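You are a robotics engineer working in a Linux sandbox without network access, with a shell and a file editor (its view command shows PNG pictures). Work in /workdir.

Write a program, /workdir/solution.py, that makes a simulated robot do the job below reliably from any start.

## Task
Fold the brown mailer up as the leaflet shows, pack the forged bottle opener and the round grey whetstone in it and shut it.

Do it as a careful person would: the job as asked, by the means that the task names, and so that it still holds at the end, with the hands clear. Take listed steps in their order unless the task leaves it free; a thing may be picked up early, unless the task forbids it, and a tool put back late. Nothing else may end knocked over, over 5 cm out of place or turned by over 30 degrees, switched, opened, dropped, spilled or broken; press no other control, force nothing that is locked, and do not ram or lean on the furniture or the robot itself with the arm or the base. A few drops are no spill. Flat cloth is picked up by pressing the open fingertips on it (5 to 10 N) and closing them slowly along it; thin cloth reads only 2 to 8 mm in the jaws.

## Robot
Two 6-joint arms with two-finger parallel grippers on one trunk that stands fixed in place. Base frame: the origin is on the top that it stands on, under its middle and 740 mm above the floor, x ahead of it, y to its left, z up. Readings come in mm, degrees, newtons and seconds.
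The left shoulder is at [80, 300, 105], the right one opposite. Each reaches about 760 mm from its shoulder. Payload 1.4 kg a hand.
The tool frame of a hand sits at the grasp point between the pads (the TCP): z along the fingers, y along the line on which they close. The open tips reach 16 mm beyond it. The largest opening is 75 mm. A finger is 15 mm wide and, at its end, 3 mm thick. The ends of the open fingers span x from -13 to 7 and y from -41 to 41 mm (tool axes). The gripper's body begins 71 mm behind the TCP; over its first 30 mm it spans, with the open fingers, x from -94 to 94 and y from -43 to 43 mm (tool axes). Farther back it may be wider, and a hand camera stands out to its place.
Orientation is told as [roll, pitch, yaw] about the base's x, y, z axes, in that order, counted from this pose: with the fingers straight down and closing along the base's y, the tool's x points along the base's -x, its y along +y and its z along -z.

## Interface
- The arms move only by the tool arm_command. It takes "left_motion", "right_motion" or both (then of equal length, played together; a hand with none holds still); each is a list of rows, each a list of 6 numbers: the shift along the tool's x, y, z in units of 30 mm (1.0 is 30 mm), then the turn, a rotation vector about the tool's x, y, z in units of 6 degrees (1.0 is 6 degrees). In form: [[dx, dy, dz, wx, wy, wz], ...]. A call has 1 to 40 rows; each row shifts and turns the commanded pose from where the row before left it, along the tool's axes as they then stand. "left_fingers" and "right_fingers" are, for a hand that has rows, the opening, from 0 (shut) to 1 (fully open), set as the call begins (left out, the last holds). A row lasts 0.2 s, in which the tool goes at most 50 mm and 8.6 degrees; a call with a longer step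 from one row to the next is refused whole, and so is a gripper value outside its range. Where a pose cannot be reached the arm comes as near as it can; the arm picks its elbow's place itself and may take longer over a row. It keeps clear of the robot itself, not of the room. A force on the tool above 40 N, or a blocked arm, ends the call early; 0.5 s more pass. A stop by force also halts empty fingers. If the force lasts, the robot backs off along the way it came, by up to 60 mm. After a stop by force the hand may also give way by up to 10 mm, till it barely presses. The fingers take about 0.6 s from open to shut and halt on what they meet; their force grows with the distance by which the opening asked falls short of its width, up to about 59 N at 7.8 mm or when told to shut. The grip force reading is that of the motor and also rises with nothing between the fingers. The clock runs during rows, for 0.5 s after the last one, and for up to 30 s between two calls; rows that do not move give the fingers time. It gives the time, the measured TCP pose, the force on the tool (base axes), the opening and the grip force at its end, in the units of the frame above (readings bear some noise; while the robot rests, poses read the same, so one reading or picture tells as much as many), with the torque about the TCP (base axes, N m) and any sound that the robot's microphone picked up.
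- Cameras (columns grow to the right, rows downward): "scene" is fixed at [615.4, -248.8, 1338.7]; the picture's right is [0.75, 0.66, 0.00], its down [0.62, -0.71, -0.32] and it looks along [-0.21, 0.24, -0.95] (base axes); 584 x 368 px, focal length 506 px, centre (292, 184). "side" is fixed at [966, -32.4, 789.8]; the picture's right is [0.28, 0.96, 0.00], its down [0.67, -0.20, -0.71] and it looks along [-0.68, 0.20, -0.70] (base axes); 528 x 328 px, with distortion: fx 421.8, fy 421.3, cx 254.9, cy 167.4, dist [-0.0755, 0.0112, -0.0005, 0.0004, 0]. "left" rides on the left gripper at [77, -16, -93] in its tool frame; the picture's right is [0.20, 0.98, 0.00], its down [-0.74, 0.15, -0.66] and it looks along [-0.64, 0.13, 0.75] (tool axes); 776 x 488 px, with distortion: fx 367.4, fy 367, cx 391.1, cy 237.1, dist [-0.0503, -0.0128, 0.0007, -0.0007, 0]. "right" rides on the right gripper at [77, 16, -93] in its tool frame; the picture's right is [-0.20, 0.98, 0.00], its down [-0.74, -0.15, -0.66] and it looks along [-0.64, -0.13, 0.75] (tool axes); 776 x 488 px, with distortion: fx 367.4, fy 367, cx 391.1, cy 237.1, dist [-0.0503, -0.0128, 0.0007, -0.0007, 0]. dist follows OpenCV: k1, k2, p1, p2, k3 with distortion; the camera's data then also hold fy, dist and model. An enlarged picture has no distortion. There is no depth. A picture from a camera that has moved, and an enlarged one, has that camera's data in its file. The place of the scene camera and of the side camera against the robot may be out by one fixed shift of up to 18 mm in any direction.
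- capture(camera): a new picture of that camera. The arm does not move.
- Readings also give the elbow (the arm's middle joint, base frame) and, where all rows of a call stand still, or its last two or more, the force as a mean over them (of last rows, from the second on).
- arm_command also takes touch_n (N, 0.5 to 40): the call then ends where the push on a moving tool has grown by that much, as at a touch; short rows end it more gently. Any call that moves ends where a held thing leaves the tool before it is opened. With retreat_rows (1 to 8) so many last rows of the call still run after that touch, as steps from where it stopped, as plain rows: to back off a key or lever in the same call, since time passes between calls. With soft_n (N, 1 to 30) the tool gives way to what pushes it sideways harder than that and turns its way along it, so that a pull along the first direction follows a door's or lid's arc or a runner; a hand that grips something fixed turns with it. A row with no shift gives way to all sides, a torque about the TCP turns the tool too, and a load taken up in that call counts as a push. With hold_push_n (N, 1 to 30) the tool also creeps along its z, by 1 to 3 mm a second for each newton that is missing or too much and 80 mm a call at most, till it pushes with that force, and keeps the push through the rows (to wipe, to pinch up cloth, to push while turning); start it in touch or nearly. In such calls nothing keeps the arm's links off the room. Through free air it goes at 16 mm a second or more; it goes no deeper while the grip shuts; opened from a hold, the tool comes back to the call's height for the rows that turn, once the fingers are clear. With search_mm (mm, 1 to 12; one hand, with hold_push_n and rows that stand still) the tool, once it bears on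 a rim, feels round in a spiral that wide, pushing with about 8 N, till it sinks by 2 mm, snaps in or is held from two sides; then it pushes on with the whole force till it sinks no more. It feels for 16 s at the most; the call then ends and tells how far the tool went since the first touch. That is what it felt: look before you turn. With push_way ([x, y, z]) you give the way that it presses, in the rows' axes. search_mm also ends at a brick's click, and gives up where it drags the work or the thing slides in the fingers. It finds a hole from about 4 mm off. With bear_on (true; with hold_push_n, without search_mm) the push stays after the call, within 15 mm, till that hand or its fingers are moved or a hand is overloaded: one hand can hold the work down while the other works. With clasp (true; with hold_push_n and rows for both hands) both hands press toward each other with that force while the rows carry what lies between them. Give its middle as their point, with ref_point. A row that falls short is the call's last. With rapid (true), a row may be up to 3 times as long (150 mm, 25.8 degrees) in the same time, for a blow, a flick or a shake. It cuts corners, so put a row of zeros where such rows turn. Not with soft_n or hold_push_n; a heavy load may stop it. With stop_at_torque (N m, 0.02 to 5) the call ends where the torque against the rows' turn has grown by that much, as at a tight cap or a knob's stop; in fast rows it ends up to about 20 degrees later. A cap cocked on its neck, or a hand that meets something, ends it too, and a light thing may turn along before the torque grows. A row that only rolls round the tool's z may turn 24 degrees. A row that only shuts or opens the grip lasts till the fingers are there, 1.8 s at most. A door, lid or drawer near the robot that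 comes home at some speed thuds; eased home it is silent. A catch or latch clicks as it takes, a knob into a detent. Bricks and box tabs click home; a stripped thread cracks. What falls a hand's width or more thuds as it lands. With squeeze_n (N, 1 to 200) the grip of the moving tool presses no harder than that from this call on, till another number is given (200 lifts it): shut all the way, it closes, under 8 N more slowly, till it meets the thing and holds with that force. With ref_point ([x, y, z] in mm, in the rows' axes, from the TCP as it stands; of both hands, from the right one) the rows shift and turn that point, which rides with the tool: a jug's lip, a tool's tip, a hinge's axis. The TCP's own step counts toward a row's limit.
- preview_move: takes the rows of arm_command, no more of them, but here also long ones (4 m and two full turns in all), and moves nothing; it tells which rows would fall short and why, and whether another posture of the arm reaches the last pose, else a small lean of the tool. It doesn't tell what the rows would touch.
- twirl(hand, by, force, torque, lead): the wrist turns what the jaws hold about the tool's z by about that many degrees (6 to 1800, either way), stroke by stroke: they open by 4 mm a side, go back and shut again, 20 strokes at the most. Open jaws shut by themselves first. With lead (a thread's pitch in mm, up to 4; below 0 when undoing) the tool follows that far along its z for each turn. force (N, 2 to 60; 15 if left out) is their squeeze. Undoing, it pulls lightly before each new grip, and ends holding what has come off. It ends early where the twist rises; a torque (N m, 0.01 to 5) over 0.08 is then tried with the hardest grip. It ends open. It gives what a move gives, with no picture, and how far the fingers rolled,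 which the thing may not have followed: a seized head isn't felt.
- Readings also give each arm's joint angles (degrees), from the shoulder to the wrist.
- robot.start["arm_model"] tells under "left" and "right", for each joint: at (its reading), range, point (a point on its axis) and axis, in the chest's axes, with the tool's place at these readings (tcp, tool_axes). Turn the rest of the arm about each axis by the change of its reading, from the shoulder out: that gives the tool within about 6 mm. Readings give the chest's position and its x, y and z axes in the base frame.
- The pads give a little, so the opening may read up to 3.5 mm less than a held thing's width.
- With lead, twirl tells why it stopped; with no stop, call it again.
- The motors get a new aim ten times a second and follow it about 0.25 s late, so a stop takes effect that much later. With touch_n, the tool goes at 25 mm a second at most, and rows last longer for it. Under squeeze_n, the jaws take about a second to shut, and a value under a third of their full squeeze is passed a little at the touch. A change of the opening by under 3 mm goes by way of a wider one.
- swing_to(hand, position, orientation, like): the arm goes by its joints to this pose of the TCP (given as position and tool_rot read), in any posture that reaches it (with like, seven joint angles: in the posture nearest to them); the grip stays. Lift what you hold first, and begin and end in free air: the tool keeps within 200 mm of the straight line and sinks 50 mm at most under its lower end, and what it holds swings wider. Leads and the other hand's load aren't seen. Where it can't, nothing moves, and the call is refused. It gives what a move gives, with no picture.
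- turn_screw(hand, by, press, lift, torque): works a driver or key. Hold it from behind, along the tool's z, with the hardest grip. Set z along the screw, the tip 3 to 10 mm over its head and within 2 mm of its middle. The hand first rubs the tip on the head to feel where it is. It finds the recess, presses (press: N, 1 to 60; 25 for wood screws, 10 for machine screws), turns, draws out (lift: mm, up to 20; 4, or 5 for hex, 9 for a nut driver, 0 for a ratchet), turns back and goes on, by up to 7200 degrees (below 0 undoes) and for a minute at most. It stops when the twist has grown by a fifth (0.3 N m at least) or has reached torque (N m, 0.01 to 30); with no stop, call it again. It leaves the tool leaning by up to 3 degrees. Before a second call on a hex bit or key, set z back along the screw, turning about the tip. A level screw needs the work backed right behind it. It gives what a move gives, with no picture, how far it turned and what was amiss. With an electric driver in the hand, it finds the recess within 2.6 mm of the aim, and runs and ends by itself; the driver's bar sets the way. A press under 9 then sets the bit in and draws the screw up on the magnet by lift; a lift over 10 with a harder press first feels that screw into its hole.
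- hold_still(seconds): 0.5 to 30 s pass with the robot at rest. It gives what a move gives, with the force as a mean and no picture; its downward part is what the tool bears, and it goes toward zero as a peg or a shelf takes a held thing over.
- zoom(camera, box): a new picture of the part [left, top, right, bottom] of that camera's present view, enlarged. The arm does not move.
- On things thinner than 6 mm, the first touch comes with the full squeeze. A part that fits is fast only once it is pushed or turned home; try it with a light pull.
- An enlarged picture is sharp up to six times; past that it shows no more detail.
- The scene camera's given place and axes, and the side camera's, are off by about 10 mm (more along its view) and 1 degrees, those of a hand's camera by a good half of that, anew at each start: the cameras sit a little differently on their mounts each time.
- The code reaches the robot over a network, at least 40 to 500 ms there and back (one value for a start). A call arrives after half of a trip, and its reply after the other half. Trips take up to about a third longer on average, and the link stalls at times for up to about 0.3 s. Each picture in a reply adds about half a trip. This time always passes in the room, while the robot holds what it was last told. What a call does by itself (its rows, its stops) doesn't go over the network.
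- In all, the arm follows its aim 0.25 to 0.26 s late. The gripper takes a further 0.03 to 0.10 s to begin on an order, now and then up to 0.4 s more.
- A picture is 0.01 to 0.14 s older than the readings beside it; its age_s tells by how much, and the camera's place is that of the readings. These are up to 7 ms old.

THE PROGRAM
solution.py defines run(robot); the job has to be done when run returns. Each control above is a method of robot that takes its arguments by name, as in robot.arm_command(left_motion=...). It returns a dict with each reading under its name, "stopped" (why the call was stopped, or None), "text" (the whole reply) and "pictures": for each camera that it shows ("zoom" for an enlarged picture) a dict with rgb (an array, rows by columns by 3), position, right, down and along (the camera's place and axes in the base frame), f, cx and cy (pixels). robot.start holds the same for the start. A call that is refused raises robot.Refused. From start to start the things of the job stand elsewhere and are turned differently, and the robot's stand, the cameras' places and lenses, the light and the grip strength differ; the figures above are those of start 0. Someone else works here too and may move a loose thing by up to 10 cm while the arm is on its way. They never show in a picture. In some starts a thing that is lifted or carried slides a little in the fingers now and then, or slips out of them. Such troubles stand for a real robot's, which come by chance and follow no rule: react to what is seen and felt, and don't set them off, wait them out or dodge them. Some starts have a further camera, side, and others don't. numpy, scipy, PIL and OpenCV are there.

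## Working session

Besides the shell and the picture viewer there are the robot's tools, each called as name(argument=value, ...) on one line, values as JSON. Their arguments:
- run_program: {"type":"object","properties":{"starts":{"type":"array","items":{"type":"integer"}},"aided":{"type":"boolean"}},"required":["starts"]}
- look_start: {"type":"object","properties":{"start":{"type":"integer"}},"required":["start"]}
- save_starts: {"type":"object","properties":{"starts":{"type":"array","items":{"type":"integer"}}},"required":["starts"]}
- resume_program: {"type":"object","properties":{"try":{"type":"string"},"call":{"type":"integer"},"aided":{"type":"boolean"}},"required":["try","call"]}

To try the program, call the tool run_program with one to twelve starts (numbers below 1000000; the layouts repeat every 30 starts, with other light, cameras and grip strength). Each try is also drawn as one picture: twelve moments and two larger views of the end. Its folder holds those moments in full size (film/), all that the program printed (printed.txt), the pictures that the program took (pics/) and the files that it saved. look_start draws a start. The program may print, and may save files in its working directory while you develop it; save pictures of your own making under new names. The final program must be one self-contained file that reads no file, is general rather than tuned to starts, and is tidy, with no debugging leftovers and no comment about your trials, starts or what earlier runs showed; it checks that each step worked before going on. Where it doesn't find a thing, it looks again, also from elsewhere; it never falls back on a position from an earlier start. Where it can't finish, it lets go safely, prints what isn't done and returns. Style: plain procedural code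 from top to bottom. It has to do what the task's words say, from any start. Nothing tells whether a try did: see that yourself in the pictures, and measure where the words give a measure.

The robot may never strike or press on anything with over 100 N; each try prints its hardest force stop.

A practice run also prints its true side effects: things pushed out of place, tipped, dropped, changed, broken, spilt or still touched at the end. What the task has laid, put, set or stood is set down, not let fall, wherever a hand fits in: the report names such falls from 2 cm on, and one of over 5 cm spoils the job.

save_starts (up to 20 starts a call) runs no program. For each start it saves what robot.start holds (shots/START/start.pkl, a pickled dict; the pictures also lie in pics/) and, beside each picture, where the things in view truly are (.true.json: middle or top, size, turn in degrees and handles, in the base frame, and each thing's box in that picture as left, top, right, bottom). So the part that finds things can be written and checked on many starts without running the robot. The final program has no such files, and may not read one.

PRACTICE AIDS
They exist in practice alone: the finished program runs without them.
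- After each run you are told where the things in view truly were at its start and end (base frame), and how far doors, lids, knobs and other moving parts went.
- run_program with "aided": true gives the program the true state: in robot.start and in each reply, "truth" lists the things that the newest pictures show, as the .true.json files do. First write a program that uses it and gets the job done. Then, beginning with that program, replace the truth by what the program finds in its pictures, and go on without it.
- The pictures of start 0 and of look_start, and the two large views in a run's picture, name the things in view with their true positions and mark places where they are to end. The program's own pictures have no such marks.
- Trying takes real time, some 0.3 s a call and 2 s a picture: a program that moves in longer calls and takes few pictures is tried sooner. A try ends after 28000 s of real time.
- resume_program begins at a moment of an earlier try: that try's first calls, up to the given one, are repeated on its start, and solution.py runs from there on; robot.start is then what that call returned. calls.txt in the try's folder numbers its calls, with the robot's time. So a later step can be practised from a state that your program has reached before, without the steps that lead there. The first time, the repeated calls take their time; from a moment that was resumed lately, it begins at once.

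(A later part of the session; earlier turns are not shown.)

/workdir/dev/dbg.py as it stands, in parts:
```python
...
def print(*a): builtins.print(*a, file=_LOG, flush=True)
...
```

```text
truly, at the start (base frame, mm): brown mailer middle [397.0, 170.0, 2.0], turned -179.0 degrees; forged bottle opener middle [239.0, -110.0, 9.0], turned 85.0 degrees; brown mailer inside top [397.0, 166.0, 3.0], turned -179.0 degrees; round grey whetstone middle [623.0, 406.0, 9.0], turned 153.0 degrees; leaflet middle [242.0, 555.0, 133.0], turned 36.0 degrees; brown mailer tuck flap middle [402.0, -69.0, 2.0], turned to -0.0 degrees (shut 90.0, open 0.0); brown mailer lid middle [400.0, 8.0, 2.0], turned to -0.0 degrees (shut 90.0, open 0.0); brown mailer right lid wing middle [292.0, 6.0, 2.0], turned to 0.0 degrees (shut 90.0, open 0.0); brown mailer left lid wing middle [509.0, 10.0, 2.0], turned to 0.0 degrees (shut 90.0, open 0.0); brown mailer back wall middle [399.0, 88.0, 2.0], turned to -0.0 degrees (shut 90.0, open 0.0); brown mailer right back ear middle [281.0, 88.0, 2.0], turned to 0.0 degrees (shut 90.0, open 0.0); brown mailer left back ear middle [517.0, 92.0, 2.0], turned to 0.0 degrees (shut 90.0, open 0.0); brown mailer right front ear middle [278.0, 249.0, 2.0], turned to -0.0 degrees (shut 90.0, open 0.0)
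truly, at the end (base frame, mm): brown mailer middle [246.0, 3.0, 2.0], turned -86.0 degrees; forged bottle opener middle [247.0, -4.0, 12.0], turned 88.0 degrees; brown mailer inside top [250.0, 3.0, 3.0], turned -86.0 degrees; round grey whetstone middle [228.0, -44.0, 24.0], turned 132.0 degrees; brown mailer right wall top middle [254.0, -92.0, 60.0], turned to 92.6 degrees (shut 90.0, open 0.0); brown mailer left wall top middle [239.0, 98.0, 60.0], turned to 93.4 degrees (shut 90.0, open 0.0); brown mailer right outer wall middle [254.0, -95.0, 31.0], turned to 89.5 degrees (shut 90.0, open 0.0); brown mailer left outer wall middle [239.0, 101.0, 31.0], turned to 89.5 degrees (shut 90.0, open 0.0); brown mailer right back ear middle [283.0, -90.0, 29.0], turned to 89.5 degrees (shut 90.0, open 0.0); brown mailer left back ear middle [268.0, 100.0, 29.0], turned to 89.5 degrees (shut 90.0, open 0.0); brown mailer right inner wall middle [253.0, -88.0, 31.0], turned to 86.7 degrees (shut 90.0, open 0.0); brown mailer left inner wall middle [240.0, 94.0, 31.0], turned to 85.9 degrees (shut 90.0, open 0.0); brown mailer right lid wing middle [254.0, -83.0, 37.0], turned to 91.8 degrees (shut 90.0, open 0.0); brown mailer right front ear middle [224.0, -94.0, 30.0], turned to 89.4 degrees (shut 90.0, open 0.0); brown mailer left lid wing middle [241.0, 90.0, 37.0], turned to 90.8 degrees (shut 90.0, open 0.0); brown mailer left front ear middle [210.0, 96.0, 30.0], turned to 89.4 degrees (shut 90.0, open 0.0)
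truly, parts that move: brown mailer tuck flap turns from 90 (shut) to 0 (open) degrees: -0 at the start, -6.2 to 130 on the way, 87.8 at the end; brown mailer lid turns from 90 (shut) to 0 (open) degrees: -0 at the start, -4.3 to 91.8 on the way, 91.8 at the end; brown mailer right lid wing turns from 90 (shut) to 0 (open) degrees: 0 at the start, -0.6 to 155.6 on the way, 91.8 at the end; brown mailer left lid wing turns from 90 (shut) to 0 (open) degrees: 0 at the start, -2 to 153.6 on the way, 90.8 at the end; brown mailer back wall turns from 90 (shut) to 0 (open) degrees: -0 at the start, -0.1 to 140.6 on the way, 90.9 at the end; brown mailer right back ear turns from 90 (shut) to 0 (open) degrees: 0 at the start, -5.2 to 143.9 on the way, 89.5 at the end; brown mailer left back ear turns from 90 (shut) to 0 (open) degrees: 0 at the start, 0 to 142.8 on the way, 89.5 at the end; brown mailer right front ear turns from 90 (shut) to 0 (open) degrees: -0 at the start, -3 to 139.5 on the way, 89.4 at the end
Trouble: the bottle opener slipped out of the fingers.
Trouble: the whetstone slipped out of the fingers.
The mailer is folded, packed and shut.

start 240: the program ran to its end; ended at 1081 s after 541 calls; force stops 0; side effects: none; picture: runs/082_start240/film.png
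truly, at the start (base frame, mm): brown mailer middle [356.0, 37.0, 2.0], turned 20.0 degrees; forged bottle opener middle [63.0, -116.0, 9.0], turned -3.0 degrees; brown mailer inside top [355.0, 40.0, 3.0], turned 20.0 degrees; round grey whetstone middle [494.0, 295.0, 9.0], turned 43.0 degrees; brown mailer right lid wing middle [402.0, 227.0, 2.0], turned to 0.0 degrees (shut 90.0, open 0.0); brown mailer tuck flap middle [274.0, 261.0, 2.0], turned to -0.0 degrees (shut 90.0, open 0.0); brown mailer lid middle [300.0, 189.0, 2.0], turned to -0.0 degrees (shut 90.0, open 0.0); brown mailer right back ear middle [439.0, 153.0, 2.0], turned to 0.0 degrees (shut 90.0, open 0.0); brown mailer back wall middle [328.0, 114.0, 2.0], turned to -0.0 degrees (shut 90.0, open 0.0); leaflet middle [288.0, 508.0, 133.0], turned 28.0 degrees; brown mailer right outer wall middle [476.0, 81.0, 2.0], turned to -0.0 degrees (shut 90.0, open 0.0); brown mailer right wall top middle [507.0, 92.0, 2.0], turned to 0.0 degrees (shut 90.0, open 0.0); brown mailer right inner wall middle [538.0, 103.0, 2.0], turned to 0.0 degrees (shut 90.0, open 0.0); brown mailer left lid wing middle [198.0, 152.0, 2.0], turned to 0.0 degrees (shut 90.0, open 0.0); brown mailer left front ear middle [274.0, -80.0, 2.0], turned to -0.0 degrees (shut 90.0, open 0.0); brown mailer front wall middle [385.0, -40.0, 2.0], turned to -0.0 degrees (shut 90.0, open 0.0)
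truly, at the end (base frame, mm): brown mailer middle [248.0, -6.0, 2.0], turned -94.0 degrees; forged bottle opener middle [236.0, -30.0, 12.0], turned -79.0 degrees; brown mailer inside top [252.0, -7.0, 3.0], turned -94.0 degrees; round grey whetstone middle [260.0, 24.0, 20.0], turned 40.0 degrees; brown mailer left wall top middle [255.0, 88.0, 60.0], turned to 92.5 degrees (shut 90.0, open 0.0); brown mailer right wall top middle [241.0, -101.0, 61.0], turned to 85.2 degrees (shut 90.0, open 0.0); brown mailer left outer wall middle [255.0, 92.0, 31.0], turned to 89.5 degrees (shut 90.0, open 0.0); brown mailer right outer wall middle [240.0, -105.0, 31.0], turned to 89.5 degrees (shut 90.0, open 0.0); brown mailer left back ear middle [284.0, 86.0, 29.0], turned to 89.5 degrees (shut 90.0, open 0.0); brown mailer left inner wall middle [255.0, 85.0, 31.0], turned to 86.8 degrees (shut 90.0, open 0.0); brown mailer right back ear middle [269.0, -104.0, 29.0], turned to 89.5 degrees (shut 90.0, open 0.0); brown mailer left lid wing middle [254.0, 78.0, 40.0], turned to 96.4 degrees (shut 90.0, open 0.0); brown mailer right inner wall middle [241.0, -98.0, 32.0], turned to 94.1 degrees (shut 90.0, open 0.0); brown mailer left front ear middle [225.0, 91.0, 30.0], turned to 89.4 degrees (shut 90.0, open 0.0); brown mailer right lid wing middle [241.0, -93.0, 39.0], turned to 91.6 degrees (shut 90.0, open 0.0); brown mailer right front ear middle [211.0, -99.0, 30.0], turned to 89.4 degrees (shut 90.0, open 0.0)
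truly, parts that move: brown mailer right lid wing turns from 90 (shut) to 0 (open) degrees: 0 at the start, -2.9 to 154.5 on the way, 91.6 at the end; brown mailer tuck flap turns from 90 (shut) to 0 (open) degrees: -0 at the start, -6.1 to 124 on the way, 91.2 at the end; brown mailer lid turns from 90 (shut) to 0 (open) degrees: -0 at the start, -4.7 to 88.4 on the way, 88.4 at the end; brown mailer right back ear turns from 90 (shut) to 0 (open) degrees: 0 at the start, -1.1 to 141.3 on the way, 89.5 at the end; brown mailer back wall turns from 90 (shut) to 0 (open) degrees: -0 at the start, -0 to 138.2 on the way, 91.3 at the end; brown mailer right outer wall turns from 90 (shut) to 0 (open) degrees: -0 at the start, -2.7 to 90.6 on the way, 89.5 at the end; brown mailer right wall top turns from 90 (shut) to 0 (open) degrees: 0 at the start, 0 to 93.6 on the way, 85.2 at the end; brown mailer right inner wall turns from 90 (shut) to 0 (open) degrees: 0 at the start, 0 to 114.8 on the way, 94.1 at the end
Trouble: the bottle opener slipped out of the fingers.
Trouble: the bottle opener slipped out of the fingers.
The mailer is folded, packed and shut.

start 241: the program ran to its end; ended at 1079 s after 507 calls; force stops 0; side effects: none; picture: runs/082_start241/film.png
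truly, at the start (base frame, mm): brown mailer middle [319.0, 193.0, 2.0], turned 92.0 degrees; forged bottle opener middle [277.0, -117.0, 9.0], turned -133.0 degrees; brown mailer inside top [315.0, 193.0, 3.0], turned 92.0 degrees; round grey whetstone middle [605.0, 325.0, 9.0], turned 26.0 degrees; leaflet middle [266.0, 572.0, 133.0], turned 38.0 degrees; brown mailer left inner wall middle [327.0, 0.0, 2.0], turned to 0.0 degrees (shut 90.0, open 0.0); brown mailer right inner wall middle [310.0, 386.0, 2.0], turned to 0.0 degrees (shut 90.0, open 0.0); brown mailer right wall top middle [312.0, 354.0, 2.0], turned to 0.0 degrees (shut 90.0, open 0.0); brown mailer right lid wing middle [151.0, 294.0, 2.0], turned to 0.0 degrees (shut 90.0, open 0.0); brown mailer left wall top middle [326.0, 32.0, 2.0], turned to 0.0 degrees (shut 90.0, open 0.0); brown mailer right back ear middle [233.0, 307.0, 2.0], turned to 0.0 degrees (shut 90.0, open 0.0); brown mailer right outer wall middle [313.0, 321.0, 2.0], turned to -0.0 degrees (shut 90.0, open 0.0); brown mailer left outer wall middle [324.0, 65.0, 2.0], turned to -0.0 degrees (shut 90.0, open 0.0); brown mailer left front ear middle [404.0, 79.0, 2.0], turned to -0.0 degrees (shut 90.0, open 0.0); brown mailer left back ear middle [243.0, 72.0, 2.0], turned to 0.0 degrees (shut 90.0, open 0.0); brown mailer right front ear middle [394.0, 314.0, 2.0], turned to -0.0 degrees (shut 90.0, open 0.0)
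truly, at the end (base frame, mm): brown mailer middle [249.0, 1.0, 2.0], turned -91.0 degrees; forged bottle opener middle [235.0, -22.0, 12.0], turned -79.0 degrees; brown mailer inside top [253.0, 1.0, 3.0], turned -91.0 degrees; round grey whetstone middle [260.0, 39.0, 12.0], turned 36.0 degrees; brown mailer left wall top middle [252.0, 96.0, 60.0], turned to 93.3 degrees (shut 90.0, open 0.0); brown mailer right wall top middle [247.0, -94.0, 60.0], turned to 91.7 degrees (shut 90.0, open 0.0); brown mailer left outer wall middle [252.0, 100.0, 31.0], turned to 89.5 degrees (shut 90.0, open 0.0); brown mailer left back ear middle [281.0, 96.0, 29.0], turned to 89.5 degrees (shut 90.0, open 0.0); brown mailer right outer wall middle [247.0, -97.0, 31.0], turned to 89.5 degrees (shut 90.0, open 0.0); brown mailer left inner wall middle [252.0, 93.0, 31.0], turned to 86.0 degrees (shut 90.0, open 0.0); brown mailer left lid wing middle [252.0, 88.0, 39.0], turned to 91.3 degrees (shut 90.0, open 0.0); brown mailer left front ear middle [222.0, 97.0, 30.0], turned to 89.4 degrees (shut 90.0, open 0.0); brown mailer right back ear middle [276.0, -95.0, 29.0], turned to 89.5 degrees (shut 90.0, open 0.0); brown mailer right inner wall middle [247.0, -90.0, 31.0], turned to 87.6 degrees (shut 90.0, open 0.0); brown mailer right lid wing middle [247.0, -83.0, 39.0], turned to 97.0 degrees (shut 90.0, open 0.0); brown mailer right front ear middle [217.0, -93.0, 30.0], turned to 89.4 degrees (shut 90.0, open 0.0)
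truly, parts that move: brown mailer left inner wall turns from 90 (shut) to 0 (open) degrees: 0 at the start, 0 to 120 on the way, 86 at the end; brown mailer right inner wall turns from 90 (shut) to 0 (open) degrees: 0 at the start, 0 to 119.5 on the way, 87.6 at the end; brown mailer right wall top turns from 90 (shut) to 0 (open) degrees: 0 at the start, 0 to 98.8 on the way, 91.7 at the end; brown mailer right lid wing turns from 90 (shut) to 0 (open) degrees: 0 at the start, -2.7 to 163.9 on the way, 97 at the end; brown mailer left wall top turns from 90 (shut) to 0 (open) degrees: 0 at the start, 0 to 98.6 on the way, 93.3 at the end; brown mailer right back ear turns from 90 (shut) to 0 (open) degrees: 0 at the start, -0.8 to 152.2 on the way, 89.5 at the end; brown mailer right outer wall turns from 90 (shut) to 0 (open) degrees: -0 at the start, -2.4 to 90.5 on the way, 89.5 at the end; brown mailer left outer wall turns from 90 (shut) to 0 (open) degrees: -0 at the start, -0.2 to 90.4 on the way, 89.5 at the end
The mailer is folded, packed and shut.

start 242: the program ran to its end; ended at 1065 s after 508 calls; force stops 1, the hardest at 40 N; side effects: none; picture: runs/082_start242/film.png
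truly, at the start (base frame, mm): brown mailer middle [375.0, 115.0, 2.0], turned 79.0 degrees; forged bottle opener middle [114.0, -110.0, 9.0], turned 117.0 degrees; brown mailer inside top [371.0, 116.0, 3.0], turned 79.0 degrees; round grey whetstone middle [602.0, 342.0, 9.0], turned -89.0 degrees; brown mailer right inner wall middle [412.0, 305.0, 2.0], turned to 0.0 degrees (shut 90.0, open 0.0); brown mailer right wall top middle [406.0, 273.0, 2.0], turned to 0.0 degrees (shut 90.0, open 0.0); brown mailer right outer wall middle [399.0, 241.0, 2.0], turned to -0.0 degrees (shut 90.0, open 0.0); brown mailer right back ear middle [318.0, 247.0, 2.0], turned to 0.0 degrees (shut 90.0, open 0.0); brown mailer right front ear middle [477.0, 216.0, 2.0], turned to -0.0 degrees (shut 90.0, open 0.0); brown mailer right lid wing middle [236.0, 253.0, 2.0], turned to 0.0 degrees (shut 90.0, open 0.0); brown mailer back wall middle [294.0, 131.0, 2.0], turned to -0.0 degrees (shut 90.0, open 0.0); brown mailer front wall middle [455.0, 100.0, 2.0], turned to -0.0 degrees (shut 90.0, open 0.0); brown mailer left inner wall middle [338.0, -74.0, 2.0], turned to 0.0 degrees (shut 90.0, open 0.0); brown mailer lid middle [215.0, 146.0, 2.0], turned to -0.0 degrees (shut 90.0, open 0.0); leaflet middle [359.0, 562.0, 133.0], turned 32.0 degrees; brown mailer left wall top middle [344.0, -42.0, 2.0], turned to 0.0 degrees (shut 90.0, open 0.0)
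truly, at the end (base frame, mm): brown mailer middle [256.0, -2.0, 2.0], turned -89.0 degrees; forged bottle opener middle [251.0, -3.0, 12.0], turned 80.0 degrees; brown mailer inside top [260.0, -2.0, 3.0], turned -89.0 degrees; round grey whetstone middle [277.0, -45.0, 20.0], turned -99.0 degrees; brown mailer left wall top middle [255.0, 93.0, 60.0], turned to 93.2 degrees (shut 90.0, open 0.0); brown mailer right wall top middle [257.0, -97.0, 61.0], turned to 89.7 degrees (shut 90.0, open 0.0); brown mailer left outer wall middle [255.0, 97.0, 31.0], turned to 89.5 degrees (shut 90.0, open 0.0); brown mailer right outer wall middle [257.0, -100.0, 31.0], turned to 89.5 degrees (shut 90.0, open 0.0); brown mailer left back ear middle [284.0, 93.0, 29.0], turned to 89.5 degrees (shut 90.0, open 0.0); brown mailer right back ear middle [285.0, -97.0, 29.0], turned to 89.5 degrees (shut 90.0, open 0.0); brown mailer left inner wall middle [255.0, 89.0, 31.0], turned to 86.1 degrees (shut 90.0, open 0.0); brown mailer right inner wall middle [257.0, -93.0, 32.0], turned to 89.6 degrees (shut 90.0, open 0.0); brown mailer left lid wing middle [256.0, 84.0, 37.0], turned to 91.8 degrees (shut 90.0, open 0.0); brown mailer left front ear middle [224.0, 93.0, 30.0], turned to 89.4 degrees (shut 90.0, open 0.0); brown mailer right lid wing middle [257.0, -88.0, 37.0], turned to 92.3 degrees (shut 90.0, open 0.0); brown mailer right front ear middle [226.0, -97.0, 30.0], turned to 89.4 degrees (shut 90.0, open 0.0)
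truly, parts that move: brown mailer right inner wall turns from 90 (shut) to 0 (open) degrees: 0 at the start, 0 to 119.3 on the way, 89.6 at the end; brown mailer right wall top turns from 90 (shut) to 0 (open) degrees: 0 at the start, 0 to 91.4 on the way, 89.7 at the end; brown mailer right outer wall turns from 90 (shut) to 0 (open) degrees: -0 at the start, -2.6 to 90.5 on the way, 89.5 at the end; brown mailer right back ear turns from 90 (shut) to 0 (open) degrees: 0 at the start, -0.8 to 143.6 on the way, 89.5 at the end; brown mailer right front ear turns from 90 (shut) to 0 (open) degrees: -0 at the start, -4.8 to 143.2 on the way, 89.4 at the end; brown mailer right lid wing turns from 90 (shut) to 0 (open) degrees: 0 at the start, -2.9 to 156 on the way, 92.3 at the end; brown mailer back wall turns from 90 (shut) to 0 (open) degrees: -0 at the start, -0.1 to 137.9 on the way, 91.3 at the end; brown mailer front wall turns from 90 (shut) to 0 (open) degrees: -0 at the start, -1.2 to 137.1 on the way, 88.2 at the end
The mailer is folded, packed and shut.

start 243: the program ran to its end; ended at 924 s after 502 calls; force stops 0; side effects: none; picture: runs/082_start243/film.png
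truly, at the start (base frame, mm): brown mailer middle [362.0, 213.0, 2.0], turned 75.0 degrees; forged bottle opener middle [224.0, -74.0, 9.0], turned -151.0 degrees; brown mailer inside top [358.0, 214.0, 3.0], turned 75.0 degrees; round grey whetstone middle [612.0, 291.0, 9.0], turned -126.0 degrees; brown mailer right outer wall middle [396.0, 336.0, 2.0], turned to -0.0 degrees (shut 90.0, open 0.0); brown mailer right front ear middle [471.0, 305.0, 2.0], turned to -0.0 degrees (shut 90.0, open 0.0); brown mailer right wall top middle [404.0, 368.0, 2.0], turned to 0.0 degrees (shut 90.0, open 0.0); brown mailer right back ear middle [315.0, 348.0, 2.0], turned to 0.0 degrees (shut 90.0, open 0.0); brown mailer right inner wall middle [413.0, 399.0, 2.0], turned to 0.0 degrees (shut 90.0, open 0.0); brown mailer front wall middle [441.0, 191.0, 2.0], turned to -0.0 degrees (shut 90.0, open 0.0); brown mailer back wall middle [282.0, 235.0, 2.0], turned to -0.0 degrees (shut 90.0, open 0.0); brown mailer right lid wing middle [233.0, 361.0, 2.0], turned to 0.0 degrees (shut 90.0, open 0.0); brown mailer lid middle [205.0, 256.0, 2.0], turned to -0.0 degrees (shut 90.0, open 0.0); brown mailer left outer wall middle [328.0, 89.0, 2.0], turned to -0.0 degrees (shut 90.0, open 0.0); brown mailer left front ear middle [408.0, 78.0, 2.0], turned to -0.0 degrees (shut 90.0, open 0.0); brown mailer left back ear middle [253.0, 121.0, 2.0], turned to 0.0 degrees (shut 90.0, open 0.0)
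truly, at the end (base frame, mm): brown mailer middle [241.0, -2.0, 2.0], turned -93.0 degrees; forged bottle opener middle [224.0, -25.0, 12.0], turned -82.0 degrees; brown mailer inside top [245.0, -2.0, 3.0], turned -93.0 degrees; round grey whetstone middle [255.0, 34.0, 12.0], turned -125.0 degrees; brown mailer left wall top middle [246.0, 93.0, 60.0], turned to 93.1 degrees (shut 90.0, open 0.0); brown mailer right wall top middle [237.0, -97.0, 60.0], turned to 92.5 degrees (shut 90.0, open 0.0); brown mailer left outer wall middle [246.0, 96.0, 31.0], turned to 89.5 degrees (shut 90.0, open 0.0); brown mailer left back ear middle [274.0, 92.0, 29.0], turned to 89.5 degrees (shut 90.0, open 0.0); brown mailer left inner wall middle [245.0, 89.0, 31.0], turned to 86.2 degrees (shut 90.0, open 0.0); brown mailer left lid wing middle [245.0, 84.0, 40.0], turned to 91.8 degrees (shut 90.0, open 0.0); brown mailer left front ear middle [216.0, 94.0, 30.0], turned to 89.4 degrees (shut 90.0, open 0.0); brown mailer right outer wall middle [237.0, -100.0, 31.0], turned to 89.5 degrees (shut 90.0, open 0.0); brown mailer right back ear middle [266.0, -98.0, 29.0], turned to 89.5 degrees (shut 90.0, open 0.0); brown mailer right lid wing middle [237.0, -89.0, 39.0], turned to 90.8 degrees (shut 90.0, open 0.0); brown mailer right inner wall middle [237.0, -93.0, 31.0], turned to 86.8 degrees (shut 90.0, open 0.0); brown mailer right front ear middle [207.0, -96.0, 30.0], turned to 89.4 degrees (shut 90.0, open 0.0)
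truly, parts that move: brown mailer right outer wall turns from 90 (shut) to 0 (open) degrees: -0 at the start, -2.5 to 90.5 on the way, 89.5 at the end; brown mailer right front ear turns from 90 (shut) to 0 (open) degrees: -0 at the start, -1.7 to 143.4 on the way, 89.4 at the end; brown mailer right wall top turns from 90 (shut) to 0 (open) degrees: 0 at the start, -0.1 to 99 on the way, 92.5 at the end; brown mailer right back ear turns from 90 (shut) to 0 (open) degrees: 0 at the start, -1.3 to 147.2 on the way, 89.5 at the end; brown mailer right inner wall turns from 90 (shut) to 0 (open) degrees: 0 at the start, -0.1 to 112.8 on the way, 86.8 at the end; brown mailer front wall turns from 90 (shut) to 0 (open) degrees: -0 at the start, -2 to 135.2 on the way, 88.9 at the end; brown mailer back wall turns from 90 (shut) to 0 (open) degrees: -0 at the start, -0.1 to 138.4 on the way, 91.3 at the end; brown mailer right lid wing turns from 90 (shut) to 0 (open) degrees: 0 at the start, -2.7 to 153.4 on the way, 90.8 at the end
The mailer is folded, packed and shut.

start 244: the program ran to its end; ended at 1301 s after 631 calls; force stops 1, the hardest at 40 N; side effects: none; picture: runs/082_start244/film.png
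truly, at the start (base frame, mm): brown mailer middle [171.0, -89.0, 2.0], turned 83.0 degrees; forged bottle opener middle [152.0, -447.0, 9.0], turned 9.0 degrees; brown mailer inside top [167.0, -88.0, 3.0], turned 83.0 degrees; round grey whetstone middle [24.0, 115.0, 9.0], turned 121.0 degrees; brown mailer left front ear middle [237.0, -216.0, 2.0], turned to -0.0 degrees (shut 90.0, open 0.0); brown mailer front wall middle [252.0, -99.0, 2.0], turned to -0.0 degrees (shut 90.0, open 0.0); brown mailer left inner wall middle [148.0, -281.0, 2.0], turned to 0.0 degrees (shut 90.0, open 0.0); brown mailer left wall top middle [152.0, -249.0, 2.0], turned to 0.0 degrees (shut 90.0, open 0.0); brown mailer left outer wall middle [156.0, -216.0, 2.0], turned to -0.0 degrees (shut 90.0, open 0.0); brown mailer right inner wall middle [194.0, 103.0, 2.0], turned to 0.0 degrees (shut 90.0, open 0.0); brown mailer right wall top middle [191.0, 71.0, 2.0], turned to 0.0 degrees (shut 90.0, open 0.0); brown mailer right front ear middle [265.0, 18.0, 2.0], turned to -0.0 degrees (shut 90.0, open 0.0); brown mailer right outer wall middle [187.0, 38.0, 2.0], turned to -0.0 degrees (shut 90.0, open 0.0); brown mailer left back ear middle [77.0, -196.0, 2.0], turned to 0.0 degrees (shut 90.0, open 0.0); brown mailer back wall middle [90.0, -79.0, 2.0], turned to -0.0 degrees (shut 90.0, open 0.0); brown mailer right back ear middle [105.0, 38.0, 2.0], turned to 0.0 degrees (shut 90.0, open 0.0)
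truly, at the end (base frame, mm): brown mailer middle [245.0, 3.0, 2.0], turned -91.0 degrees; forged bottle opener middle [228.0, 27.0, 12.0], turned 78.0 degrees; brown mailer inside top [249.0, 3.0, 3.0], turned -91.0 degrees; round grey whetstone middle [253.0, -36.0, 12.0], turned -80.0 degrees; brown mailer left wall top middle [247.0, 98.0, 60.0], turned to 91.8 degrees (shut 90.0, open 0.0); brown mailer right wall top middle [244.0, -92.0, 60.0], turned to 92.3 degrees (shut 90.0, open 0.0); brown mailer left outer wall middle [247.0, 101.0, 31.0], turned to 89.5 degrees (shut 90.0, open 0.0); brown mailer right outer wall middle [244.0, -96.0, 31.0], turned to 89.5 degrees (shut 90.0, open 0.0); brown mailer left back ear middle [276.0, 97.0, 29.0], turned to 89.5 degrees (shut 90.0, open 0.0); brown mailer left inner wall middle [247.0, 94.0, 31.0], turned to 87.5 degrees (shut 90.0, open 0.0); brown mailer left lid wing middle [246.0, 89.0, 40.0], turned to 92.7 degrees (shut 90.0, open 0.0); brown mailer right back ear middle [272.0, -93.0, 29.0], turned to 89.5 degrees (shut 90.0, open 0.0); brown mailer left front ear middle [217.0, 98.0, 30.0], turned to 89.4 degrees (shut 90.0, open 0.0); brown mailer right inner wall middle [244.0, -89.0, 31.0], turned to 87.0 degrees (shut 90.0, open 0.0); brown mailer right lid wing middle [243.0, -83.0, 40.0], turned to 91.9 degrees (shut 90.0, open 0.0); brown mailer right front ear middle [214.0, -92.0, 30.0], turned to 89.4 degrees (shut 90.0, open 0.0)
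truly, parts that move: brown mailer left front ear turns from 90 (shut) to 0 (open) degrees: -0 at the start, -1.3 to 144.9 on the way, 89.4 at the end; brown mailer front wall turns from 90 (shut) to 0 (open) degrees: -0 at the start, -7 to 135 on the way, 89.1 at the end; brown mailer left inner wall turns from 90 (shut) to 0 (open) degrees: 0 at the start, 0 to 119.8 on the way, 87.5 at the end; brown mailer left wall top turns from 90 (shut) to 0 (open) degrees: 0 at the start, 0 to 99.2 on the way, 91.8 at the end; brown mailer left outer wall turns from 90 (shut) to 0 (open) degrees: -0 at the start, -0.2 to 90.5 on the way, 89.5 at the end; brown mailer right inner wall turns from 90 (shut) to 0 (open) degrees: 0 at the start, 0 to 120 on the way, 87 at the end; brown mailer right wall top turns from 90 (shut) to 0 (open) degrees: 0 at the start, 0 to 94.1 on the way, 92.3 at the end; brown mailer right front ear turns from 90 (shut) to 0 (open) degrees: -0 at the start, -1.3 to 142.1 on the way, 89.4 at the end
Trouble: the wing panel stands at only 41 degrees.
The mailer is folded, packed and shut.

start 245: the program ran to its end; ended at 926 s after 499 calls; force stops 0; side effects: none; picture: runs/082_start245/film.png
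truly, at the start (base frame, mm): brown mailer middle [401.0, 87.0, 2.0], turned 63.0 degrees; forged bottle opener middle [151.0, -169.0, 9.0], turned 68.0 degrees; brown mailer inside top [397.0, 89.0, 3.0], turned 63.0 degrees; round grey whetstone middle [581.0, 455.0, 9.0], turned 81.0 degrees; leaflet middle [358.0, 576.0, 133.0], turned 35.0 degrees; brown mailer left inner wall middle [314.0, -85.0, 2.0], turned to 0.0 degrees (shut 90.0, open 0.0); brown mailer left front ear middle [420.0, -55.0, 2.0], turned to -0.0 degrees (shut 90.0, open 0.0); brown mailer left wall top middle [328.0, -57.0, 2.0], turned to 0.0 degrees (shut 90.0, open 0.0); brown mailer left outer wall middle [343.0, -27.0, 2.0], turned to -0.0 degrees (shut 90.0, open 0.0); brown mailer left back ear middle [276.0, 18.0, 2.0], turned to 0.0 degrees (shut 90.0, open 0.0); brown mailer front wall middle [474.0, 50.0, 2.0], turned to -0.0 degrees (shut 90.0, open 0.0); brown mailer left lid wing middle [207.0, 63.0, 2.0], turned to 0.0 degrees (shut 90.0, open 0.0); brown mailer right lid wing middle [305.0, 257.0, 2.0], turned to 0.0 degrees (shut 90.0, open 0.0); brown mailer back wall middle [328.0, 124.0, 2.0], turned to -0.0 degrees (shut 90.0, open 0.0)
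truly, at the end (base frame, mm): brown mailer middle [243.0, 8.0, 2.0], turned -91.0 degrees; forged bottle opener middle [232.0, 8.0, 12.0], turned 73.0 degrees; brown mailer inside top [247.0, 8.0, 3.0], turned -91.0 degrees; round grey whetstone middle [253.0, -36.0, 20.0], turned 27.0 degrees; brown mailer left wall top middle [244.0, 103.0, 60.0], turned to 93.0 degrees (shut 90.0, open 0.0); brown mailer right wall top middle [241.0, -87.0, 61.0], turned to 90.9 degrees (shut 90.0, open 0.0); brown mailer left outer wall middle [244.0, 106.0, 31.0], turned to 89.5 degrees (shut 90.0, open 0.0); brown mailer right outer wall middle [241.0, -91.0, 31.0], turned to 89.5 degrees (shut 90.0, open 0.0); brown mailer left back ear middle [273.0, 103.0, 29.0], turned to 89.5 degrees (shut 90.0, open 0.0); brown mailer left inner wall middle [244.0, 99.0, 31.0], turned to 86.3 degrees (shut 90.0, open 0.0); brown mailer right back ear middle [270.0, -88.0, 29.0], turned to 89.5 degrees (shut 90.0, open 0.0); brown mailer left lid wing middle [245.0, 94.0, 37.0], turned to 92.1 degrees (shut 90.0, open 0.0); brown mailer left front ear middle [214.0, 103.0, 30.0], turned to 89.4 degrees (shut 90.0, open 0.0); brown mailer right inner wall middle [241.0, -83.0, 31.0], turned to 88.4 degrees (shut 90.0, open 0.0); brown mailer right lid wing middle [242.0, -78.0, 37.0], turned to 92.9 degrees (shut 90.0, open 0.0); brown mailer right front ear middle [211.0, -87.0, 30.0], turned to 89.4 degrees (shut 90.0, open 0.0)
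truly, parts that move: brown mailer left inner wall turns from 90 (shut) to 0 (open) degrees: 0 at the start, 0 to 119.1 on the way, 86.3 at the end; brown mailer left front ear turns from 90 (shut) to 0 (open) degrees: -0 at the start, -6.6 to 146.7 on the way, 89.4 at the end; brown mailer left wall top turns from 90 (shut) to 0 (open) degrees: 0 at the start, 0 to 98.7 on the way, 93 at the end; brown mailer left outer wall turns from 90 (shut) to 0 (open) degrees: -0 at the start, -0.2 to 90.5 on the way, 89.5 at the end; brown mailer left back ear turns from 90 (shut) to 0 (open) degrees: 0 at the start, -0.1 to 146.9 on the way, 89.5 at the end; brown mailer front wall turns from 90 (shut) to 0 (open) degrees: -0 at the start, -4.9 to 138 on the way, 89 at the end; brown mailer left lid wing turns from 90 (shut) to 0 (open) degrees: 0 at the start, -0.7 to 156.1 on the way, 92.1 at the end; brown mailer right lid wing turns from 90 (shut) to 0 (open) degrees: 0 at the start, -0.6 to 157.3 on the way, 92.9 at the end
The mailer is folded, packed and shut.
```

```bash
cd /workdir && cmp solution.py bak/082/solution.py && wc -l solution.py && ls runs | grep 082 && ls runs/082_start238
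```

```text
2230 solution.py
082_start234
082_start235
082_start236
082_start237
082_start238
082_start239
082_start240
082_start241
082_start242
082_start243
082_start244
082_start245
calls.txt
film
film.png
pics
printed.txt
solution.py
```

View /workdir/runs/082_start238/film.png

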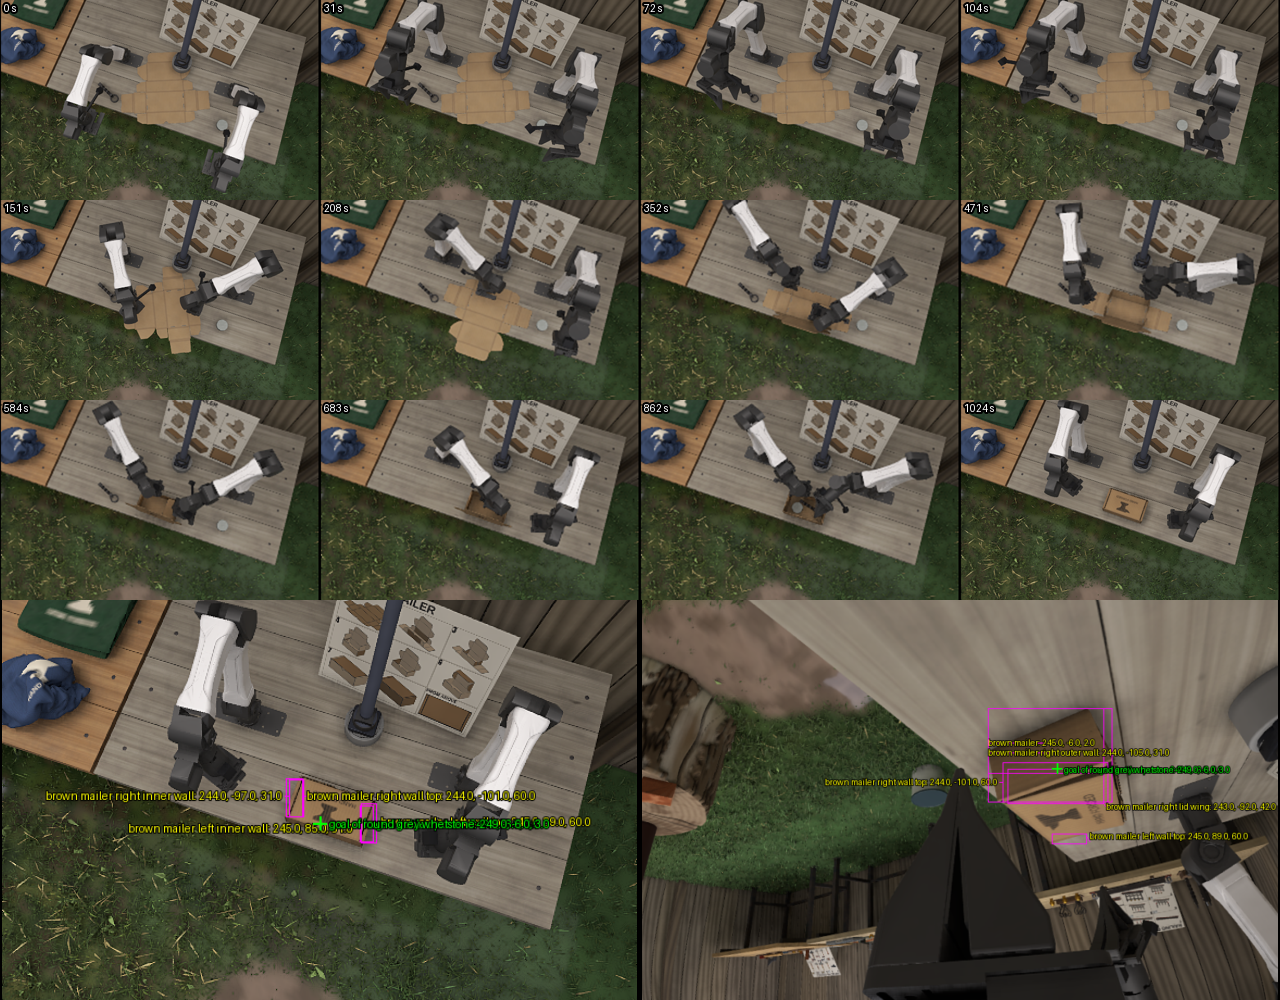

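```bash
cd /workdir && ls runs/082_start238/film && tail -25 runs/082_start238/printed.txt && ls runs/082_start238/pics | tail -8 && python3 - <<'E'
from PIL import Image, ImageDraw
W=Image.new('RGB',(4*480,3*300))
for i,s in enumerate(range(234,246)):
    im=Image.open(f'runs/082_start{s}/film.png').convert('RGB')
    c=im.crop((640,600,1280,1000)).resize((480,300))
    ImageDraw.Draw(c).text((4,4),str(s),fill=(255,0,0))
    W.paste(c,((i%4)*480,(i//4)*300))
W.save('/tmp/ends_b.png')
W=Image.new('RGB',(4*480,3*300))
import glob
for i,s in enumerate(range(234,246)):
    f=sorted(glob.glob(f'runs/082_start{s}/film/*.png'))
    print(s,f[-3:])
E
```

```text
00_0s.png
01_31s.png
02_72s.png
03_104s.png
04_151s.png
05_208s.png
06_352s.png
07_471s.png
08_584s.png
09_683s.png
10_862s.png
11_1024s.png
The mailer is folded, packed and shut.
500_left.json
500_left.png
501_right.json
501_right.png
545_left.json
545_left.png
546_right.json
546_right.png
234 ['runs/082_start234/film/09_655s.png', 'runs/082_start234/film/10_772s.png', 'runs/082_start234/film/11_924s.png']
235 ['runs/082_start235/film/09_271s.png', 'runs/082_start235/film/10_311s.png', 'runs/082_start235/film/11_355s.png']
236 ['runs/082_start236/film/09_632s.png', 'runs/082_start236/film/10_779s.png', 'runs/082_start236/film/11_914s.png']
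237 ['runs/082_start237/film/09_992s.png', 'runs/082_start237/film/10_1166s.png', 'runs/082_start237/film/11_1263s.png']
238 ['runs/082_start238/film/09_683s.png', 'runs/082_start238/film/10_862s.png', 'runs/082_start238/film/11_1024s.png']
239 ['runs/082_start239/film/09_681s.png', 'runs/082_start239/film/10_830s.png', 'runs/082_start239/film/11_1017s.png']
240 ['runs/082_start240/film/09_746s.png', 'runs/082_start240/film/10_922s.png', 'runs/082_start240/film/11_1081s.png']
241 ['runs/082_start241/film/09_730s.png', 'runs/082_start241/film/10_904s.png', 'runs/082_start241/film/11_1079s.png']
242 ['runs/082_start242/film/09_722s.png', 'runs/082_start242/film/10_893s.png', 'runs/082_start242/film/11_1065s.png']
243 ['runs/082_start243/film/09_667s.png', 'runs/082_start243/film/10_786s.png', 'runs/082_start243/film/11_924s.png']
244 ['runs/082_start244/film/09_914s.png', 'runs/082_start244/film/10_1091s.png', 'runs/082_start244/film/11_1301s.png']
245 ['runs/082_start245/film/09_663s.png', 'runs/082_start245/film/10_789s.png', 'runs/082_start245/film/11_926s.png']
```

View /tmp/ends_b.png

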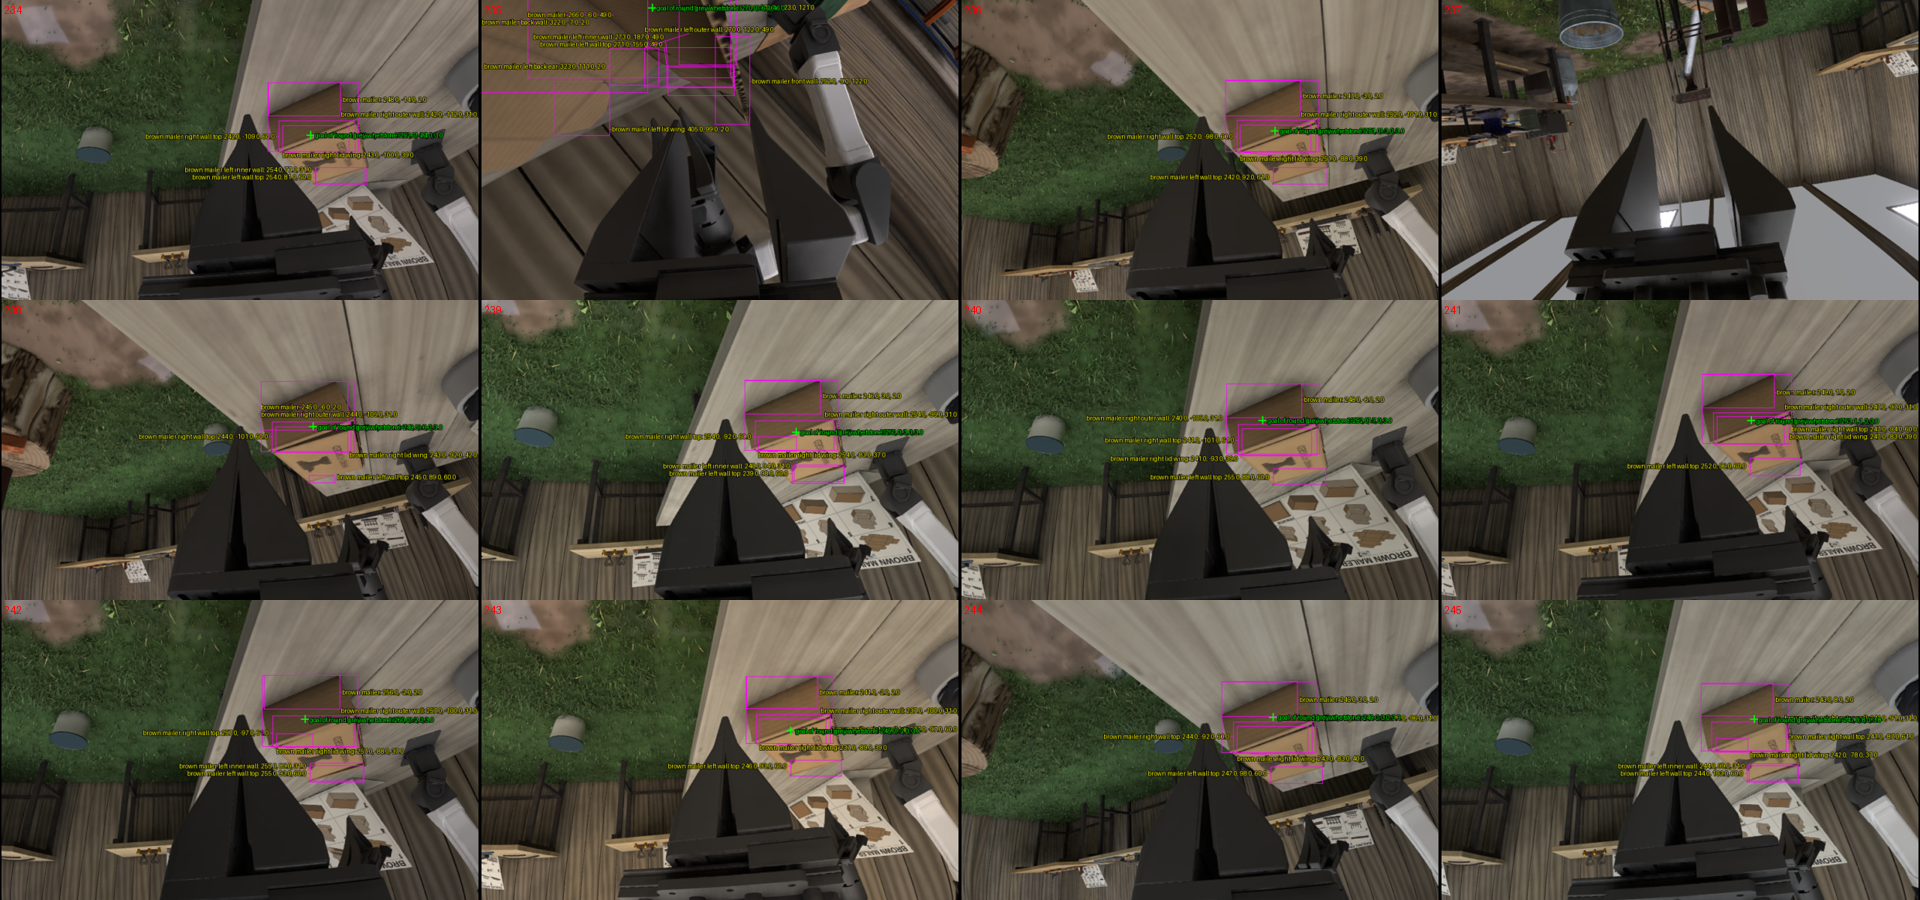

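```bash
cd /workdir && python3 - <<'E'
from PIL import Image, ImageDraw
import glob
S=[234,236,237,238,239,240,241,242,243,244,245]
W=Image.new('RGB',(4*480,3*400))
for i,s in enumerate(S):
    f=sorted(glob.glob(f'runs/082_start{s}/pics/*_right.png'), key=lambda p:int(p.split('/')[-1].split('_')[0]))[-1]
    im=Image.open(f).convert('RGB')
    c=im.crop((390,100,690,350)).resize((480,400),Image.LANCZOS)
    ImageDraw.Draw(c).text((4,4),f'{s} {f.split("/")[-1]}',fill=(255,0,0))
    W.paste(c,((i%4)*480,(i//4)*400))
W.save('/tmp/ends_c.png')
E
for s in 234 235 236 237 238 239 240 241 242 243 244 245; do echo "== $s"; cat runs/082_start$s/printed.txt | tail -4; done; grep -n "#" solution.py | grep -iE "start [0-9]|trial|run [0-9]|layout|debug" | head; grep -nE "open\(|pickle|truth|\.save\(|imwrite" solution.py | head
```

```text
== 234
The mailer is folded, packed and shut.
== 235
Trouble: a move was stopped: stopped in row 12 (left hand): the force on the tool passed its limit at 40 N (the reading.
Trouble: a move was stopped: stopped in row 13 (left hand): the force on the tool passed its limit at 40 N (the reading.
Trouble: a move was stopped: stopped in row 12 (left hand): the arm was blocked; the commanded pose is now the measured.
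Not done: raise the front and back walls; turn the right ears in; turn the left ears in; lock the right side wall; lock the left side wall; set the tray straight; pack the bottle opener; pack the whetstone; crease the lid's wings; fold the right wing in; fold the left wing in; fold the tuck; shut the lid.
== 236
The mailer is folded, packed and shut.
== 237
Trouble: the lid does not look shut.
Trouble: the lid does not look shut.
Trouble: the lid does not look shut.
Not done: shut the lid.
== 238
The mailer is folded, packed and shut.
== 239
Trouble: the bottle opener slipped out of the fingers.
Trouble: the whetstone slipped out of the fingers.
The mailer is folded, packed and shut.
== 240
Trouble: the bottle opener slipped out of the fingers.
Trouble: the bottle opener slipped out of the fingers.
The mailer is folded, packed and shut.
== 241
The mailer is folded, packed and shut.
== 242
The mailer is folded, packed and shut.
== 243
The mailer is folded, packed and shut.
== 244
Trouble: the wing panel stands at only 41 degrees.
The mailer is folded, packed and shut.
== 245
The mailer is folded, packed and shut.
```

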